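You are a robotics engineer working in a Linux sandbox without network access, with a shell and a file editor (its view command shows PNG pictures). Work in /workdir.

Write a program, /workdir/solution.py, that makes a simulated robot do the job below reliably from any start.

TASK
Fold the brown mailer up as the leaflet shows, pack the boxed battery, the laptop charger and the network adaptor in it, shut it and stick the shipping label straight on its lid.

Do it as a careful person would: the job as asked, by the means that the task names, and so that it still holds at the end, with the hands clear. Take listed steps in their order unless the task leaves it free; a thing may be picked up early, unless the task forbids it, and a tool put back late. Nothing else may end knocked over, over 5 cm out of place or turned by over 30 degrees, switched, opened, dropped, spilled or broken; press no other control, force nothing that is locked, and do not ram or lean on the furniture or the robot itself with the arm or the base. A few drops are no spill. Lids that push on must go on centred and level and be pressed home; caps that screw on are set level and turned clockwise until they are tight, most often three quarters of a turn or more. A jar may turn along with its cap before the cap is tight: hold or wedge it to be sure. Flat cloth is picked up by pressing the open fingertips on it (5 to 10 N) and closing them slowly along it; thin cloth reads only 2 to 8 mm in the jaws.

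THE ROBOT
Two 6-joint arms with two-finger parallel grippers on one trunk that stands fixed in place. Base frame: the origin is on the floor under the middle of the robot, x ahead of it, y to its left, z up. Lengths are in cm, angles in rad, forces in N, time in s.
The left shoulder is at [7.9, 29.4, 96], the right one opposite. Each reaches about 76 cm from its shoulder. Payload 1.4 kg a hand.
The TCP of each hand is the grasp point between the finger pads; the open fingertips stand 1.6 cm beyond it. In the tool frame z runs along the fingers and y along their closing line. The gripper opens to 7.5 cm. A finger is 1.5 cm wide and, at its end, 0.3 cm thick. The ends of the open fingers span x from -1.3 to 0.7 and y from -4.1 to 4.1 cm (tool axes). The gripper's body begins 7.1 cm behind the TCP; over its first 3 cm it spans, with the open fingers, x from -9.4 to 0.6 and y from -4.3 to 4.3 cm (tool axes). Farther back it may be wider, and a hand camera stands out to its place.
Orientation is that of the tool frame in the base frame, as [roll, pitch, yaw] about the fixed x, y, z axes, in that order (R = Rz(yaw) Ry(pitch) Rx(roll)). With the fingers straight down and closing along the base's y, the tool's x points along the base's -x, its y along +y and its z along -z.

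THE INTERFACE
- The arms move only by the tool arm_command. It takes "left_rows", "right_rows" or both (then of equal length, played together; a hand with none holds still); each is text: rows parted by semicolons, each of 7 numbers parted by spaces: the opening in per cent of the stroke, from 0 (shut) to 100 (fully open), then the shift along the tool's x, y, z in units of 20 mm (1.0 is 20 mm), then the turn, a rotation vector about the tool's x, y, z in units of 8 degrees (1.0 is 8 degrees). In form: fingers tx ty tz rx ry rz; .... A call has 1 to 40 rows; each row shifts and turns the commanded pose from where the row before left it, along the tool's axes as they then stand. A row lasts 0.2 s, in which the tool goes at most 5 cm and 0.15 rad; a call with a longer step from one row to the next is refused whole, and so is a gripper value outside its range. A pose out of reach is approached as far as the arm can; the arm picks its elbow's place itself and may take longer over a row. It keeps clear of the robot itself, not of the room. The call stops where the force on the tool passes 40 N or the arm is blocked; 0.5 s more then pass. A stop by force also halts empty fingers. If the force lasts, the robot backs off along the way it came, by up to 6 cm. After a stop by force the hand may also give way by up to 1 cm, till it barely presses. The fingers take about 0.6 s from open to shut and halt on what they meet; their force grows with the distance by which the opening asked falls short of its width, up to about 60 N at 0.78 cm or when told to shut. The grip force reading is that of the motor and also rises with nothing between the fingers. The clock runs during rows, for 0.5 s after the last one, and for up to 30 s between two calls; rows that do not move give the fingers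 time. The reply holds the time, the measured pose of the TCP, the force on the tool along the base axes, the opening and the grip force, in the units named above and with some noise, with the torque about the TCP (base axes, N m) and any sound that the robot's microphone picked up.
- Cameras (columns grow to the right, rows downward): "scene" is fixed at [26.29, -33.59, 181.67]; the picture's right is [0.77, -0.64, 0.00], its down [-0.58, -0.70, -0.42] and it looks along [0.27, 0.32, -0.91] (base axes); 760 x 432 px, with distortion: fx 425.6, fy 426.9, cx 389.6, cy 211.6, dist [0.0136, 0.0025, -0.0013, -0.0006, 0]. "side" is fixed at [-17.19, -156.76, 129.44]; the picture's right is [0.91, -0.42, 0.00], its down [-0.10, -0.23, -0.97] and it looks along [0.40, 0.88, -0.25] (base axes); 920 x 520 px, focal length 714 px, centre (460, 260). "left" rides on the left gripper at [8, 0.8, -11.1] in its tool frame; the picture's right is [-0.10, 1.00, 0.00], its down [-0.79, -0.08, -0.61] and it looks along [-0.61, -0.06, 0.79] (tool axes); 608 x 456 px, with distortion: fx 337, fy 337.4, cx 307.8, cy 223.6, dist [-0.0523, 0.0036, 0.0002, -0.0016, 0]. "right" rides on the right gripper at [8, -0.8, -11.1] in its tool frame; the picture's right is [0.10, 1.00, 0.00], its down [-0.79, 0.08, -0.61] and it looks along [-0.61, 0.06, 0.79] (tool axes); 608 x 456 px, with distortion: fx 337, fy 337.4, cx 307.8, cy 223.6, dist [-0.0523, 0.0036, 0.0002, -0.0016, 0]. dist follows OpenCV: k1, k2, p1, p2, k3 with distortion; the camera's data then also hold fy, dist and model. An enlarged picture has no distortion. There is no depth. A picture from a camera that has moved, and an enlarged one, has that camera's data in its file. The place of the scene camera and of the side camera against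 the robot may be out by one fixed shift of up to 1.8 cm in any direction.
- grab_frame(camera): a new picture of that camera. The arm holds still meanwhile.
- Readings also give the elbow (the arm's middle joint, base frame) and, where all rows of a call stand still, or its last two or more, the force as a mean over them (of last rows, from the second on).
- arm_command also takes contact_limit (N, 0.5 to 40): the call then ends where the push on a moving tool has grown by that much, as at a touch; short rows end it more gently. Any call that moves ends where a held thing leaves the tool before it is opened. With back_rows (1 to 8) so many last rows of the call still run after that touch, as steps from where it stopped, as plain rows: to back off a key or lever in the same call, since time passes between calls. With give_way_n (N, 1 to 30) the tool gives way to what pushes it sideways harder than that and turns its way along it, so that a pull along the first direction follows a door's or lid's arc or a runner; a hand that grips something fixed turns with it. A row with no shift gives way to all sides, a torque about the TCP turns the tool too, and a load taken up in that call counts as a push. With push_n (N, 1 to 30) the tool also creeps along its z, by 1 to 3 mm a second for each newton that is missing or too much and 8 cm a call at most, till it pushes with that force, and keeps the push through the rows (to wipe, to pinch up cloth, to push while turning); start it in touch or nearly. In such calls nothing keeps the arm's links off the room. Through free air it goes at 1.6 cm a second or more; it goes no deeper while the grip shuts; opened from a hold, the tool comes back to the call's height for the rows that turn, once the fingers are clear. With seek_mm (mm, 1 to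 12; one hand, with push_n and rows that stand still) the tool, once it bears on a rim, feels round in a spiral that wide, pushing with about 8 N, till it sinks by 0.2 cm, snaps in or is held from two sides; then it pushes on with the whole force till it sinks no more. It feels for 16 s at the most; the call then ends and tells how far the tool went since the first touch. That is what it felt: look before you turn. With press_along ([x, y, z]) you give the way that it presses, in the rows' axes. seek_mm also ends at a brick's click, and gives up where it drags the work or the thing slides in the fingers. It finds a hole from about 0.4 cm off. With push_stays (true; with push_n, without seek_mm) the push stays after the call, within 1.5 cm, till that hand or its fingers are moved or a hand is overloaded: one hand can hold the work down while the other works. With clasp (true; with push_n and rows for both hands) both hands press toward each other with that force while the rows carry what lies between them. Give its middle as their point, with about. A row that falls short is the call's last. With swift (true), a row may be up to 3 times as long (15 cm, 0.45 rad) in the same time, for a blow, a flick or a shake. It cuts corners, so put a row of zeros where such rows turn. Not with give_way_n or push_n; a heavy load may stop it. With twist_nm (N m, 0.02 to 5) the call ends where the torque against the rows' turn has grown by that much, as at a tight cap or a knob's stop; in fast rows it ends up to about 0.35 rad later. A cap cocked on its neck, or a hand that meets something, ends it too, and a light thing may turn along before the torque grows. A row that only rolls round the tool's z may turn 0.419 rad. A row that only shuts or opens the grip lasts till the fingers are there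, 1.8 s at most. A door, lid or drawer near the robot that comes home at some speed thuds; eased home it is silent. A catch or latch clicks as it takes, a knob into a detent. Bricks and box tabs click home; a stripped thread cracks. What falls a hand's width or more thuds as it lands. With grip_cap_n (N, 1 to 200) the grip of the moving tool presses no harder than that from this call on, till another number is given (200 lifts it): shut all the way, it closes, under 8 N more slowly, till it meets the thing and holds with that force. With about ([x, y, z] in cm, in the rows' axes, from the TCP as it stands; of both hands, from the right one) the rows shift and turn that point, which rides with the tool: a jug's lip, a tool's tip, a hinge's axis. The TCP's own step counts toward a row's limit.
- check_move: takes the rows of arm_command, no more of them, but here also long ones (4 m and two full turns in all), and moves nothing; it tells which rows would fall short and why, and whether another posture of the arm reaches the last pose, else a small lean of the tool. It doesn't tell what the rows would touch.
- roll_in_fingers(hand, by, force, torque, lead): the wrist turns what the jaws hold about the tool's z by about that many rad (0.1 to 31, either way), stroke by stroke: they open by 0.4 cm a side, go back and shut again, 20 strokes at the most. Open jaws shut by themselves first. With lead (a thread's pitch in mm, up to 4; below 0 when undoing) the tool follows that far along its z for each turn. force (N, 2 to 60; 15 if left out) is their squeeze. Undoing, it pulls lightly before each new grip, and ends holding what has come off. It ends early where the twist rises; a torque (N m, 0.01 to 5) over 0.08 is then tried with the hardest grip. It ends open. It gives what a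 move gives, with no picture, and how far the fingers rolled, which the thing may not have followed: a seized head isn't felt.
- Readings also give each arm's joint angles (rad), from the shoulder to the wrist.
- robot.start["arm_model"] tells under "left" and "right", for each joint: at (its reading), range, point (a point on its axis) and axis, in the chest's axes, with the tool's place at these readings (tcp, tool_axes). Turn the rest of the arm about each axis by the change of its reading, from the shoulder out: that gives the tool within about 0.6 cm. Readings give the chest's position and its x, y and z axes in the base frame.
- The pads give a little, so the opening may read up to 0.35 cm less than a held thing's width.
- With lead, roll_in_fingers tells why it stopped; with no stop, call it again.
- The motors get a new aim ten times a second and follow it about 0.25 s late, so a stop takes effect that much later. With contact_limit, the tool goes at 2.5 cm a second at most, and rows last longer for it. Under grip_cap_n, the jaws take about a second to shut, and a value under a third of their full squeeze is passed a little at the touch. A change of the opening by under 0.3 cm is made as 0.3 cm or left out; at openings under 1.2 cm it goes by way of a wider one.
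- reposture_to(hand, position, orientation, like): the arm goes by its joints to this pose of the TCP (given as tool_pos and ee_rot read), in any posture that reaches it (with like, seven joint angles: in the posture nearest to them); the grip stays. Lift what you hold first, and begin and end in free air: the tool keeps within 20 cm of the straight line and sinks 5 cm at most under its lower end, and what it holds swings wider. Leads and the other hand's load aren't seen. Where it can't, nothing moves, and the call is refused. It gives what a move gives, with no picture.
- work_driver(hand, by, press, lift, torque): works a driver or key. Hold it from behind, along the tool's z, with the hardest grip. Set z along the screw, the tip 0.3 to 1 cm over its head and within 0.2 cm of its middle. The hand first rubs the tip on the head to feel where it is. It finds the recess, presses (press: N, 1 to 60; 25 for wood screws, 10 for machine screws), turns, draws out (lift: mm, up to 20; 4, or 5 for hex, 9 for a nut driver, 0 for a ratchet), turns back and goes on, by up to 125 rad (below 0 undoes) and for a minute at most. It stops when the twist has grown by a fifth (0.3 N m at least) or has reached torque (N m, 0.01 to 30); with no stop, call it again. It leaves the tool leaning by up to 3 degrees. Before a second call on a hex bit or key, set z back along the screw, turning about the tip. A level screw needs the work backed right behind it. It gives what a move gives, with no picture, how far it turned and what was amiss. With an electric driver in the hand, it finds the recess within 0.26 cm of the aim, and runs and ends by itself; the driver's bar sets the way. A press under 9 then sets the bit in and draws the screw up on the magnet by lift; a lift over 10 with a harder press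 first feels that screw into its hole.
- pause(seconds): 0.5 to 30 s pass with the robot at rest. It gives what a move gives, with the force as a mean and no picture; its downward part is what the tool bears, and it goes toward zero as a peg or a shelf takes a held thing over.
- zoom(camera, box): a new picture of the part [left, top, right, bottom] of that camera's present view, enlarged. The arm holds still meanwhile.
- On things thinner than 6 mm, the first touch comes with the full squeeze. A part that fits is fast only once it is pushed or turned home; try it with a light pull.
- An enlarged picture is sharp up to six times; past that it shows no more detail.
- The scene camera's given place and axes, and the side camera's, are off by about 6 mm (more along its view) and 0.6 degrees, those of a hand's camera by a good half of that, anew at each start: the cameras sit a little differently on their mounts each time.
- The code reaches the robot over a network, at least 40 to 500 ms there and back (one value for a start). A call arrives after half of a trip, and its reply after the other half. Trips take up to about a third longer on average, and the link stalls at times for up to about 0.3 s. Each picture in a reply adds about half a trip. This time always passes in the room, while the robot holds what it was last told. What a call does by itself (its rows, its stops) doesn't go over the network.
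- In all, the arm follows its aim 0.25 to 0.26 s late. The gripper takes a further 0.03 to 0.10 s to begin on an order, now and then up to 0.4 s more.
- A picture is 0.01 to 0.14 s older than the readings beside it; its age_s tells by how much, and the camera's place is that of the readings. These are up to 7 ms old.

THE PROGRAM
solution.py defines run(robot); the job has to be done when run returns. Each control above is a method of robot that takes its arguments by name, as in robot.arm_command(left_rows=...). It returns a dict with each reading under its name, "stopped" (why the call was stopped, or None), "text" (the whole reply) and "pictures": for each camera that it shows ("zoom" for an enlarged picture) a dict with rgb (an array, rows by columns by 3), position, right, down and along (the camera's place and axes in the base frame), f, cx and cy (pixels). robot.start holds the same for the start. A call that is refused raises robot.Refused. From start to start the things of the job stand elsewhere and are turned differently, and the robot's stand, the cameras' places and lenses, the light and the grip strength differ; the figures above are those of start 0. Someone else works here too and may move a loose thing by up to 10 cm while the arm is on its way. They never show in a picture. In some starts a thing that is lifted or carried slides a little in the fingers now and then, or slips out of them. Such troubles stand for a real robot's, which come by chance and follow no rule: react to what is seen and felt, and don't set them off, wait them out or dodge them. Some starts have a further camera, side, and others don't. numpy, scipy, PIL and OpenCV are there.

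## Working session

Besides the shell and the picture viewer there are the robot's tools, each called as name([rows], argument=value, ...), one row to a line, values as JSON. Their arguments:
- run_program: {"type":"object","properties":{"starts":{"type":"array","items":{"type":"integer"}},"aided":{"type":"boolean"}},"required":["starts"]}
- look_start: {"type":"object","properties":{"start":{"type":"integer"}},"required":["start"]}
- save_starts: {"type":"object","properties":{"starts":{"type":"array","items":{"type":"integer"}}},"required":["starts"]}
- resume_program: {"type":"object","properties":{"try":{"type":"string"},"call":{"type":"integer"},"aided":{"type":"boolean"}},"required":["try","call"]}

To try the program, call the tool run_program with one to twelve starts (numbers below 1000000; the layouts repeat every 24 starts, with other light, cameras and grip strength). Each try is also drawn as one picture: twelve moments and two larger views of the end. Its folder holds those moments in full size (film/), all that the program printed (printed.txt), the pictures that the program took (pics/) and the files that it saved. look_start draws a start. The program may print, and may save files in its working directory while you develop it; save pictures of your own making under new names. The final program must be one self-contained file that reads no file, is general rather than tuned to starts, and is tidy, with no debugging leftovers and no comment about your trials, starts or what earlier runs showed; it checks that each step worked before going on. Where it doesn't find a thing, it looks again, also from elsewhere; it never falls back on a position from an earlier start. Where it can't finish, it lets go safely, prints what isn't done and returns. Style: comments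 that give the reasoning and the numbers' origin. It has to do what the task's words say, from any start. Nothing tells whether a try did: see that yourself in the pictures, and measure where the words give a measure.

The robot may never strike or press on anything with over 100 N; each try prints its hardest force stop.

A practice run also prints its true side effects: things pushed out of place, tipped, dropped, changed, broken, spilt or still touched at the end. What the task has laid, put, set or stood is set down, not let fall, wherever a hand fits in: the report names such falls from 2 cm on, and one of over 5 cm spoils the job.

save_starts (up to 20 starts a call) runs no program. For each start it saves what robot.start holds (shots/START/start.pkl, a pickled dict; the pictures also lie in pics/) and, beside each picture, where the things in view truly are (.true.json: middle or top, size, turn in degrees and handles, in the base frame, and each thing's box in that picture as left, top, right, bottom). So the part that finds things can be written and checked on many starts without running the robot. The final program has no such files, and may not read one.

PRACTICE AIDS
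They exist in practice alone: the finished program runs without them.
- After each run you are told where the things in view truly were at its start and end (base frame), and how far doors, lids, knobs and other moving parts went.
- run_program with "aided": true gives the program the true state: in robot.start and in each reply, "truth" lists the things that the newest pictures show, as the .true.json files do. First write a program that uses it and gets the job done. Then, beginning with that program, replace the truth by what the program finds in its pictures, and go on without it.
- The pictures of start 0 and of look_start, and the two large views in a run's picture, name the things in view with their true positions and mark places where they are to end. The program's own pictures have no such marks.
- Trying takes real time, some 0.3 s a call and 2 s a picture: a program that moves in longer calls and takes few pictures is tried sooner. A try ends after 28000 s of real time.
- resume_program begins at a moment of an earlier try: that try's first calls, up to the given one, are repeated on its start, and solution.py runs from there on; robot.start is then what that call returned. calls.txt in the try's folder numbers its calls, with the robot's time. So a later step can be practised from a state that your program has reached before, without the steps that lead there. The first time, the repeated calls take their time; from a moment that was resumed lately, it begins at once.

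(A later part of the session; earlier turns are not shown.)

```bash
cd /workdir; cat src/90_run.py src/65_pack.py src/70_close.py src/48_track.py src/50_hand.py
```

```text
# ---------------------------------------------------------------------------
# The job
# ---------------------------------------------------------------------------
def get_ready(cell):
    for tries_left in (2, 1, 0):
        try:
            look_round(cell)
            calibrate(cell)
            # With the scene camera put right, everything is measured again.
            return look_round(cell)
        except Trouble as trouble:
            if not tries_left:
                raise
            cell.recover(trouble)


def fold_ends(cell):
    # A locked end makes the mailer too stiff to get under the other one, so both are raised first.
    for side in ("right", "left"):
        raise_end(cell, Hand(cell, side))
    for side in ("left", "right"):
        roll_end(cell, Hand(cell, side))
    # With their ears caught at both ends, the long walls stand upright for good.
    cell.locked.update(UPRIGHT)
    cell.angles.update(UPRIGHT, lid=cell.angles["lid"] + cell.angles["back"] - UPRIGHT["back"])


def pack_all(cell):
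    open_wide(cell)
    for name in BERTHS:
        pack(cell, name)


STEPS = {"find the things": get_ready, "fold up the front and back walls": fold_walls, "fold in the ears": fold_in_ears,
         "fold and lock the end walls": fold_ends, "pack the three items": pack_all, "shut the mailer": close_up,
         "stick on the label": stick_label}


def run(robot):
    cell, todo = Cell(robot), list(STEPS)
    try:
        while todo:
            STEPS[todo[0]](cell)
            print("Done: %s." % todo.pop(0))
    except (Trouble, robot.Refused) as trouble:
        print("Stopped: %s. Not done: %s." % (trouble, "; ".join(todo)))
        cell.back_off()


# ---------------------------------------------------------------------------
# Packing
# ---------------------------------------------------------------------------
LID_BACK = Fold("lid", "lid", (7, 20.2, 0.55), {0: (-46, 52, 63)}, -24, UPRIGHT)
# Where each item is let go in the mailer's frame (x, y, z, turn): the battery fills the bottom, and the charger
# and the adaptor lie side by side on it. Beside the battery the fingers touch the walls before it is quite down.
BERTHS = {"battery": (0, 0, 0.8, 0), "charger": (-2.6, 0.2, 2.1, 0), "adaptor": (5.3, 0.4, 2.1, 90)}


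def lean_lid_back(cell, hand, count):
    pinch(hand.other)
    first = LID_BACK.pose(cell.angles["lid"] + 15)
    hand.go(shifted(first, (5, -5, 2)), 0)
    hand.move([first])
    hand.move(LID_BACK.sweep((cell.angles["lid"] + 15, 0), (cell.angles["lid"], 0), (-30, 1), (-48 - 8 * count, 1.2)), 8)
    cell.arms.wait(3)
    say(hand, "apex")
    hand.move(LID_BACK.sweep((-48, 1), (-5, 0)), 12)
    cell.angles["lid"] = -20
    hand.leave((5, -6, 2))


def open_wide(cell):
    """The upright lid would be in the way of a hand that reaches into the box."""
    hand = Hand(cell, "right")
    make_room(cell, [("left", on_front_wall(88)), ("right", LID_BACK.pose(-48)), ("right", LID_BACK.pose(15))]
              + [(side, tool((0, 0, 2), (-15, 0, 90))) for side in SIDES], "left")
    until(cell, "open the lid", lambda: cell.angles["back"] + cell.angles["lid"] < 79,
          lambda n: lean_lid_back(cell, hand, n), lambda: inspect(cell, ["back", "lid"]))
    unpinch(cell)
    cell.needs = []


def berth(cell, name, turn=0):
    x, y, z, yaw = BERTHS[name]
    return cell.B @ flat_pose(x, y, rad(yaw + turn), z)


def way_in(cell, name, T):
    """The best hand, grasp and goal for an item that lies at T; None if no grasp suits both places."""
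    best = (-np.inf, None)
    for (worth, side, G), turn in itertools.product(pick_options(cell, name, T), (0, 180)):
        goal = berth(cell, name, turn)
        # Inside the box the fingers have no room to spare, so the pose is rated from higher up.
        rate = cell.rater(side, ITEM_SIZES[name][1] / STROKE, [name])
        margin = min(rate([shifted(goal @ G, UP * 3), shifted(goal @ G, UP * 9)]) + 1, 15 * solve_arm(side, goal @ G)[1])
        if margin > 1.1 and min(margin, 2) + worth > best[0]:
            best = (min(margin, 2) + worth, (side, G, goal))
    return best[1]


def lower_in(cell, name, side, G, goal):
    """Aim a held item at its berth and bring it down there; tells whether it got there, and else lifts it out again."""
    # The lid leans back, so the way in is straight down from just above the walls.
    arms, up = cell.arms, UP * (9.8 - BERTHS[name][2])
    cell.go(side, shifted(goal @ G, up), margin=1.5, speed=14, load=as_load(name, G))
    push = arms.settle(side, carrying=True) * (1, 1, 0)
    # The lid's wings come down on the battery unless it lies within 0.8 cm of the middle.
    views = views_of_load(cell, side, (12, -20, 30))
    held = refit_item(views, name, arms.at(side) @ inv(G))
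    audit_item(cell, "load", views, name, arms.at(side) @ inv(G), held)
    T = goal @ inv(held) @ arms.at(side)
    arms.move(side, [(shifted(T, up), push)] * 2 + [(shifted(T, UP * 3), push)], 4, carrying=True)
    push = arms.settle(side, carrying=True) * (1, 1, 0) if arms.lag(side)[2] > -1.2 else push
    arms.move(side, [(T, push)] * 2, 4, carrying=True)
    if arms.lag(side)[2] < -0.7:
        arms.move(side, [(T, push - 5 * UP)] * 3, 4, carrying=True)  # the fingers rub on the walls
    say(Hand(cell, side), "down")
    if arms.width(side) < 1:
        raise Trouble("the %s has slipped out of the fingers" % name)
    # Caught on a wall or on the charger, it would stop at least 2.3 cm short.
    if arms.lag(side)[2] > -1.6:
        return True
    arms.move(side, [shifted(T, up)], 5, carrying=True)
    return False


def put_in(cell, name):
    way = way_in(cell, name, cell.items[name])
    if way is None:
        # From another place, or with the other hand, it will go in.
        return put_aside(cell, name, Floor(cell, [(block(46, 36, 1), cell.B)]), cell.B, lambda spot: way_in(cell, name, spot))
    side, G, goal = way
    pick_up(cell, name, side, G)
    if not any(lower_in(cell, name, side, G, goal) for _ in range(3)):
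        raise Trouble("the %s did not go in" % name)
    let_go(cell, side, (ITEM_SIZES[name][1] + (0.35 if name == "battery" else 0.6)) / STROKE)
    cell.packed.append(name)
    cell.go_home(side)


def pack(cell, name):
    def attempt(_):
        locate(cell, name)
        if np.all(np.abs(level(inv(cell.B) @ cell.items[name])[:2]) < (8, 3)):
            # It has slipped into the box, or was let go there after some trouble.
            del cell.items[name]
            cell.packed.append(name)
        else:
            put_in(cell, name)

    until(cell, "pack the " + name, lambda: name in cell.packed, attempt, lambda: inspect(cell, []), 8)


# ---------------------------------------------------------------------------
# Leaflet steps 6 to 9: tuck flap and wings are bent, and the lid is shut with
# the wings inside the end walls and the flap inside the front wall
# ---------------------------------------------------------------------------
FLAP_OVER = Fold("flap", "flap", (4, 27.2, -0.6), {0: (0, 36, -12), 90: (8, 46, -15)}, 22, {**UPRIGHT, "lid": 20})


def lean_lid(hand, angle):
    hand.move([(on_lid(a), -8 * UP) for a in np.linspace(hand.cell.angles["lid"], angle, 5)[1:]], 6)
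    hand.cell.angles["lid"] = angle


def fold_flap(cell, hand):
    lean_lid(hand.other, 20)
    first = cell.angles["flap"] - 15
    hand.go(shifted(FLAP_OVER.pose(first), UP * 4), 0, margin=1.5)
    hand.move([FLAP_OVER.pose(first)], 10)
    FLAP_OVER.lead(hand, first, 135, ((0, 45, 90, 140), (0.2, 0.75, 1, 1.3)))
    cell.arms.wait(3)
    say(hand, "apex")
    hand.move(FLAP_OVER.sweep((135, 1), (60, 0)), 10)
    cell.angles["flap"] = 77
    hand.draw_off((3, -3, 2))


def wing_fold(lid):
    return Fold("right wing", "right wing", (14.2, 16.6, -0.6), {0: (-68, 35, -30)}, 11, {**UPRIGHT, "lid": lid})


def fold_wing(cell, hand):
    fold, first = wing_fold(cell.angles["lid"]), min(cell.angles[hand.own("wing")] - 20, 40)
    hand.go(shifted(fold.pose(first), X * 4), 0, margin=1.5)
    hand.move([fold.pose(first)], 10)
    hand.move(fold.sweep((first, 0), (first + 40, 0.5), (90, 1), (125, 1.5)), 7)
    cell.arms.wait(2)
    say(hand, "apex")
    hand.move(fold.sweep((125, 1), (55, 0)), 10)
    cell.angles[hand.own("wing")] = 70
    hand.leave(X * 5)


def bend_flap_and_wing(cell, hand):
    pinch(hand.other, "lid")
    # Bent forward, the lid will stand about upright by itself.
    lean_lid(hand.other, 30)
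    if cell.angles["flap"] < 60:
        fold_flap(cell, hand)
    lean_lid(hand.other, 0)
    if cell.angles[hand.own("wing")] < 55:
        fold_wing(cell, hand)
    cell.go_home(hand.side)


def bend_second_wing(cell, hand):
    pinch(hand.other)
    fold_wing(cell, hand)


def astride_wing(lid, wing, effort=0.0, gap=0.0):
    """One finger on the outside of the wing and one on the back of the lid."""
    frames = panel_frames({**UPRIGHT, "lid": lid, "right wing": wing})
    p, q = apply(frames["right wing"], (13.82, 17.9, -0.2)), apply(frames["lid"], (6.8, 20, -0.3 - gap))
    across, along = unit(q - p), axes(-60, 20, 0)[:, 2]
    along = unit(along - across * (along @ across))
    x = np.cross(across, along)
    push = frames["right wing"][:3, 2] * 2.3 * effort + frames["lid"][:3, 2] * np.interp(lid, (0, 30), (0, 1))
    return tool((p + q) / 2, frame(along, x * np.sign(x[2]))), push, min(100, np.linalg.norm(q - p) / STROKE)


def astride_flap(lid, front, behind, push):
    """One finger at a point in front of the flap's crease, the other on the lid, some way behind that crease."""
    back = on_panel("lid", (0, 21.68 - behind, -0.2), {**UPRIGHT, "lid": lid})
    d = back - front
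    return (tool((front + back) / 2, rot(X * math.atan2(d[2], d[1])) @ axes(-45, 0, 90)), push,
            min(100, np.linalg.norm(d) / STROKE))


def on_flap(lid, flap, beyond):
    return on_panel("flap", (0, 21.68 + beyond, -0.2), {**UPRIGHT, "lid": lid, "flap": flap})


def lid_push(lid, force):
    return panel_frames({**UPRIGHT, "lid": lid})["lid"][:3, 2] * force


# The fingers squeeze the flap in far enough to pass the front wall, then the front one slides off it.
TUCK_START = [astride_flap(lid, on_flap(lid, flap, beyond), behind, (0, -1, -1.5))
              for lid, flap, beyond, behind in ((36, 90, 4.9, 3.6), (36, 105, 4.9, 4), (38, 118, 4.8, 4.2))]
TUCK_HOME = [astride_flap(lid, np.array(front), 4.2, lid_push(lid, force)) for lid, front, force in (
    (48, on_flap(48, 118, 4.6), 3), (58, on_flap(58, 116, 3.8), 4), (66, on_flap(66, 111, 3), 5),
    (76, (0, -5.1, 8.6), 6), (84, (0, -5.4, 8.8), 7), (90, (0, -5.5, 9), 9))]
OVER_FLAP = one_finger(on_panel("lid", (0, 18.48, -0.2), {**UPRIGHT, "lid": 30}),
                       rot(X * rad(-15)) @ axes(-45, 0, 90), 100, Y)


def guide_wings(cell):
    """Both hands hold the wings in and bring the lid forward until they are between the end walls."""
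    hands, lid = {s: Hand(cell, s) for s in SIDES}, cell.angles["lid"]

    def both(waypoints, speed):
        cell.arms.move_both(lambda s: [hands[s].placed(w) for w in waypoints], speed)

    near, _, opening = astride_wing(lid, 80, 0, 0.8)
    for hand in hands.values():
        hand.go(shifted(near, (8, 0, 2.4)), opening)
    both([shifted(near, (1.5, 0, 0.45))], 10)
    both([astride_wing(lid, 82, 0.5, 0.6), astride_wing(lid, 98, 1, 0.3)], 4)
    both([astride_wing(a, 98, 1) for a in np.linspace(lid, 36, 4)[1:]], 4)


def leave_wing(hand):
    hand.move([hand.aim], opening=100)
    hand.draw_off(hand.aim[:3, 2] * -8)


def shut_lid(cell, hand, count):
    lid = cell.angles["lid"]
    if lid > 62:
        # The flap is in already, and friction holds the lid short of home.
        hand.press(tool(on_panel("lid", (0, 19.5, -0.2), {**UPRIGHT, "lid": lid}), (-15, 10, 45)), 12)
        hand.move([(tool((0, -2.4, 7.4), (-15, 10, 45)), -(12 + 4 * count) * UP)], 3)
    else:
        if lid < 36:
            guide_wings(cell)
            leave_wing(hand)
            hand.move([shifted(OVER_FLAP, (9, 0, 6))])
        else:
            hand.go(shifted(OVER_FLAP, (9, 0, 6)), 100)
        hand.move([shifted(OVER_FLAP, (3, 0, 4)), OVER_FLAP])
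        hand.move(TUCK_START, 4)
        if lid < 36:
            leave_wing(hand.other)
        hand.move(TUCK_HOME, 4)
    cell.arms.wait(3)
    say(hand, "home")
    cell.angles.update({"lid": 91, "flap": 90, "left wing": 90, "right wing": 90})
    hand.leave(UP * 8)


def close_up(cell):
    hand = Hand(cell, "right")
    held = on_lid(cell.angles["lid"])
    both = [shifted(wing_fold(0).pose(-20), X * 4), shifted(astride_wing(36, 98)[0], X * 6),
            shifted(astride_wing(-5, 80)[0], (8, 0, 2.4))]
    left = [shifted(held, WAY_OFF["lid"]), held, on_lid(30)]
    right = [FLAP_OVER.pose(0), FLAP_OVER.pose(135), TUCK_HOME[-1][0], on_front_wall(88)]
    make_room(cell, [("left", T) for T in left + both] + [("right", T) for T in right + both], "left")
    fold_until(cell, "bend the tuck flap", {"flap": 60, "right wing": 55}, [], lambda _: bend_flap_and_wing(cell, hand))
    fold_until(cell, "bend the left wing", {"left wing": 55}, ["lid"], lambda _: bend_second_wing(cell, hand.other))
    unpinch(cell)
    until(cell, "shut the lid", lambda: cell.angles["lid"] > 85, lambda n: shut_lid(cell, hand, n),
          lambda: inspect(cell, ["lid", "flap", "left wing", "right wing"]), 4)


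# ---------------------------------------------------------------------------
# Seeing where the mailer lies and how far its creases are folded
# ---------------------------------------------------------------------------
TRAVEL = {"bottom": (0, 45), "front": (0, 100), "back": (0, 100), "lid": (-40, 92), "flap": (-10, 110), "ear": (-25, 115),
          "outer": (0, 90), "inner": (0, 92), "wing": (-10, 110)}
# Where a hand's camera looks from, in the mailer's frame: along its length, and into it from the front.
EYES = ((40, -6, 26), (18, -19, 36))


def covered(views, parts):
    """The cardboard that the parts cover in some pictures, less all else that they cover (cm2)."""
    return sum(np.vdot(view.shadow(parts), view.maps["brown"] * view.clear) / view.scale(parts[0][1][:3, 3]) ** 2
               for view in views)


def likeness(views, B, angles):
    parts = mailer_parts(B, angles)
    return covered(views, parts) + sum(view.edge_support(parts) for view in views)


def fit_mailer(views, B, angles, free, reaches):
    """Refine a state that is nearly right. Any crease may have given a little, the free ones a lot."""
    def state(x):
        return flat_pose(*x[:3], TABLE_Z), dict(zip(CREASES, x[3:]))

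    x = np.concatenate([level(B), [angles[name] for name in CREASES]])
    sigma = [1, 1, 0.08] + [6 if name in free else 0.01 if name == "bottom" else 1 for name in CREASES]
    return state(fit_outline(views, lambda x: mailer_parts(*state(x)), "brown", x, sigma, reaches)[0])


def seek_mailer(view, B, angles):
    """The mailer's rough pose from the scene camera, even if it has been pushed or turned a good way.
    From so far off a shift on the table is a plain shift in the picture."""
    shrink, middle, best = view.scale(B[:3, 3]) / 1.5, apply(B, (0, 3, 0)), (-np.inf, B)

    def small(image):
        return cv2.resize(image, None, fx=1 / shrink, fy=1 / shrink, interpolation=cv2.INTER_AREA)

    brown = np.pad(small(view.maps["brown"] * view.clear), 24)
    # A slide may leave the blank turned any way; the folded box would look much the same the other way round.
    for turn in np.radians(np.arange(-180, 180, 4) if angles["back"] < 45 else np.arange(-48, 49, 4)):
        turned = about(middle, UP * turn) @ B
        pattern = small(view.shadow(mailer_parts(turned, angles)))
        _, top, _, corner = cv2.minMaxLoc(cv2.matchTemplate(brown, pattern, cv2.TM_CCORR))
        ray = view.rays(view.project(middle)[None] + (np.array(corner) - 24) * shrink)[0]
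        step = view.T[:3, 3] + ray * (middle[2] - view.T[2, 3]) / ray[2] - middle
        best = max(best, (top, shifted(turned, step)), key=lambda option: option[0])
    return best[1]


def place_mailer(views, B, angles, held):
    """The mailer's pose; the first picture is the scene camera's. Only a loose mailer can have gone far."""
    near = fit_mailer(views, B, angles, (), (2.5, 1.2, 0.6))[0]
    if held:
        return near
    far = fit_mailer(views, seek_mailer(views[0], B, angles), angles, (), (2.5, 1.2, 0.6))[0]
    # A panel that isn't folded as expected would also fit a little better elsewhere.
    return far if likeness(views, far, angles) > likeness(views, near, angles) + 25 * len(views) else near


def scan_creases(views, B, expected, creases):
    """Try the creases over their whole travel. One that doesn't show stays as it was expected."""
    def settings(name, step):
        # The top of an end wall is so narrow that its two creases count as one.
        low, high = TRAVEL[name.split()[-1]]
        return [dict.fromkeys([name, name.replace("inner", "top")], a) for a in np.arange(low, high + 1.0, step)]

    def worth(angles):
        return likeness(views, B, angles) - 0.25 * sum(min(abs(angles[name] - expected[name]), 30) for name in creases)

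    def one_by_one(angles):
        for name in creases:
            angles = max([angles] + [{**angles, **setting} for setting in settings(name, 5)], key=worth)
        return angles

    options = [one_by_one(expected)]
    for a, b in (("bottom", "back"), ("bottom", "front"), ("back", "lid"), ("lid", "flap"),
                 ("left outer", "left inner"), ("right outer", "right inner")):
        if a in creases and b in creases:
            grid = [{**options[0], **first, **second} for first in settings(a, 10) for second in settings(b, 10)]
            grid.sort(key=lambda angles: -covered(views, mailer_parts(B, angles)))
            options.append(one_by_one(max(grid[:15], key=worth)))
    return max(options, key=worth)


def track(views, B, angles, creases, held):
    B = place_mailer(views, B, angles, held)
    B = fit_mailer(views, B, angles, creases, (1.2, 0.6))[0]
    angles = scan_creases(views, B, angles, [name for name in CREASES if name in creases and "top" not in name])
    return fit_mailer(views, B, angles, creases, (1.0, 0.5, 0.4))


def watch(cell, side, eye):
    return cell.peer(side, *apply(cell.B, np.multiply([eye, (3, 2, 7)], (1 if side == "right" else -1, 1, 1))))


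def views_of_load(cell, side, eye):
    """Pictures of what one hand holds over the mailer, from above and from the other hand.
    Each is put right by the mailer in it, so no error of a camera or an arm is left between the two."""
    views = [cell.look_down(square_round(cell.B @ pose(p=UP * 8), 17)), watch(cell, OTHER[side], eye)]
    cell.go_home(OTHER[side])
    views = [view for view in views if view is not None]
    for view in views:
        view.T = cell.B @ inv(fit_mailer([view], cell.B, cell.angles, (), (1.2, 0.6, 0.4))[0]) @ view.T
    return views


def inspect(cell, creases, again=True):
    """Bring the mailer's place up to date, and the angles of some creases."""
    free = [side for side in SIDES if not cell.arms.push[side].any() and side not in (cell.pinching, cell.holding)]
    held, expected = len(free) < 2, cell.B
    creases = [*creases, "bottom"] if "back" in creases and not held and cell.lid_lies_flat() else creases
    try:
        for side in free:
            cell.go_home(side)
        views = [cell.look_down(square_round(cell.B @ pose(p=(0, 5, 4)), 29))]
        # The hands go round the mailer where it truly is.
        cell.B = place_mailer(views, expected, cell.angles, held)
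        for side in free if creases else ():
            views += [watch(cell, side, eye) for eye in EYES[:3 - len(free)]]
            cell.go_home(side)
        views = [view for view in views if view is not None]
        B, angles = track(views, expected, cell.angles, [name for name in creases if name not in cell.locked], held)
        audit(cell, views, B, angles, creases, held, expected)
        if sum(view.agreement(mailer_parts(B, angles), "brown", 0.5)[0] for view in views) < 25:
            raise Trouble("the mailer does not look as it should")
        cell.B, cell.angles = B, {**angles, **cell.locked}
    except Trouble as trouble:
        if not again:
            raise
        # With both hands off it, the mailer is seen better and from more sides.
        cell.recover(trouble)
        inspect(cell, creases or ["back", "lid"], False)


# ---------------------------------------------------------------------------
# Working at the mailer. It is symmetric, so every move is written for the
# right hand in the mailer's frame and is mirrored for the left one. The leans
# come from a search for the most room between hand, panels and joint limits.
# ---------------------------------------------------------------------------
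MIRROR, FLIP = np.diag([-1.0, 1, 1, 1]), np.diag([1.0, -1, 1, 1])
X, Y = np.eye(3)[:2]
UPRIGHT = {"front": 89, "back": 89}


def axes(tx, ty, az):
    """A lean: the fingers point down, swung tx degrees toward +X and ty toward +Y;
    the camera stands toward the front (az = 0), the right (90) or the left (-90)."""
    return rot([rad(ty), -rad(tx), 0]) @ frame(-UP, [math.sin(rad(az)), -math.cos(rad(az)), 0])


def tool(point, lean, tip=TIP):
    """The tool's pose that brings a point of it, by default the fingertips, to a point."""
    R = axes(*lean) if np.ndim(lean) == 1 else lean
    return pose(R, point - R @ tip)


def one_finger(point, lean, opening, toward):
    """The same for the pad of the finger that stands toward a direction."""
    return tool(point, lean, TIP + Y * opening * STROKE / 2 * np.sign(tool(point, lean)[:3, 1] @ toward))


def on_panel(name, point, angles):
    return apply(panel_frames(angles)[name], point)


def mirror(side, T):
    return T if side == "right" else MIRROR @ T @ FLIP


class Hand:
    def __init__(self, cell, side):
        self.cell, self.arms, self.side = cell, cell.arms, side

    @property
    def other(self):
        return Hand(self.cell, OTHER[self.side])

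    @property
    def aim(self):
        return mirror(self.side, inv(self.cell.B) @ self.arms.aim[self.side])

    @property
    def at(self):
        return mirror(self.side, inv(self.cell.B) @ self.arms.at(self.side))

    def lag(self, tip=TIP):
        return apply(self.aim, tip) - apply(self.at, tip)

    def own(self, part):
        return self.side + " " + part

    def placed(self, waypoint):
        if not isinstance(waypoint, tuple):
            return self.cell.B @ mirror(self.side, waypoint)
        T, push, *opening = waypoint
        if push is not None:
            push = np.reshape(push, (-1, 3))
            push = push * (1 if self.side == "right" else np.array([[-1, 1, 1], [1, -1, -1]])[:len(push)])
            push = (push @ self.cell.B[:3, :3].T).ravel()
        return (self.placed(T), push, *opening)

    def move(self, waypoints, speed=15, opening=None, **options):
        self.arms.move(self.side, [self.placed(w) for w in waypoints], speed, opening, **options)

    def check_reach(self, T):
        if solve_arm(self.side, self.placed(T))[1] < 0:
            self.cell.needs.append((self.side, T))  # the next try begins by making room for it
            raise Trouble("the %s hand can't reach its work" % self.side)

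    def go(self, T, opening, **options):
        self.check_reach(T)
        self.cell.go(self.side, self.placed(T), opening, **options)

    def set_opening(self, opening, rows=3, **options):
        self.arms.set_opening(self.side, opening, rows, **options)

    def draw_off(self, step, speed=12):
        """Take the push off, then step away."""
        self.move([self.aim, shifted(self.aim, step)], speed)

    def leave(self, step):
        self.draw_off(step)
        self.cell.go_home(self.side)

    def press(self, T, force, opening=0, above=UP * 4):
        """Hold the card down on the table with the fingertips."""
        if self.arms.push[self.side].any():
            if np.linalg.norm(self.aim - T) < 3:
                return
            self.draw_off(UP * 4)
        self.go(shifted(T, above), opening, margin=1.5)
        self.move([shifted(T, UP * 1.2), T, (T, -force * UP)], 6)


class Fold:
    """Turning a crease with fingertips that bear on one point of a panel beyond it. The moment (N cm) is what
    the crease resists with at a right angle. Card springs back to about 0.57 of the angle it was bent to."""

    def __init__(self, crease, panel, point, leans, moment, rest=(), tip=TIP):
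        self.crease, self.panel, self.point, self.leans, self.tip = crease, panel, point, leans, tip
        self.rest = dict(rest)
        _, pivot, axis, _ = PANELS[crease]
        self.force = moment / abs(np.cross([*axis, 0], np.subtract(point, [*pivot, 0]))[2])

    def frame(self, angle):
        return panel_frames({**self.rest, self.crease: angle})[self.panel]

    def pose(self, angle):
        point = apply(self.frame(angle), self.point)
        point[2] = max(point[2], 0.25)
        return tool(point, between(angle, list(self.leans), list(self.leans.values())), self.tip)

    def at(self, angle, effort):
        return self.pose(angle), self.frame(angle)[:3, 2] * self.force * effort

    def sweep(self, *marks):
        """Waypoints every 6 degrees through marks of (angle, share of the moment)."""
        return [self.at(*mark) for a, b in zip(marks, marks[1:])
                for mark in np.linspace(a, b, int(abs(b[0] - a[0]) / 6) + 2)]

    def lead(self, hand, first, last, efforts, most=14):
        """A sweep in stages, each of which adds to the push what the hand lagged behind in the one before."""
        extra = np.zeros(3)

        def pushed(angle):
            T, push = self.at(angle, np.interp(angle, *efforts))
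            push = push + self.frame(angle)[:3, :3] @ extra
            return T, push * min(1, most / np.linalg.norm(push))

        stages = np.linspace(first, last, math.ceil(abs(last - first) / 15) + 1)
        for a, b in zip(stages, stages[1:]):
            for attempt in range(3):
                hand.move([pushed(c) for c in (np.linspace(a, b, 4)[1:] if attempt == 0 else [b])], 8)
                lag = hand.lag(self.tip) @ self.frame(b)[:3, :3]
                extra += 2 * (lag - np.clip(lag, -0.15, 0.15))
                if np.linalg.norm(lag) < 0.6:
                    break


def until(cell, what, done, attempt, look, tries=3):
    """Do a step, look at what came of it, and do it again if need be."""
    for count in range(tries):
        try:
            if count and cell.needs:
                make_room(cell, cell.needs)
            attempt(count)
        except Trouble as trouble:
            cell.recover(trouble)
            inspect(cell, ["front", "back", "lid"])
        look()
        if done():
            return
        print("Still to do: %s." % what)
    raise Trouble("could not " + what)


def fold_until(cell, what, least, others, attempt):
    """The same for a step that has to leave some creases at no less than some angles, and may move others."""
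    until(cell, what, lambda: all(cell.angles[name] >= angle for name, angle in least.items()), attempt,
          lambda: inspect(cell, [*least, *others]), 4)
```

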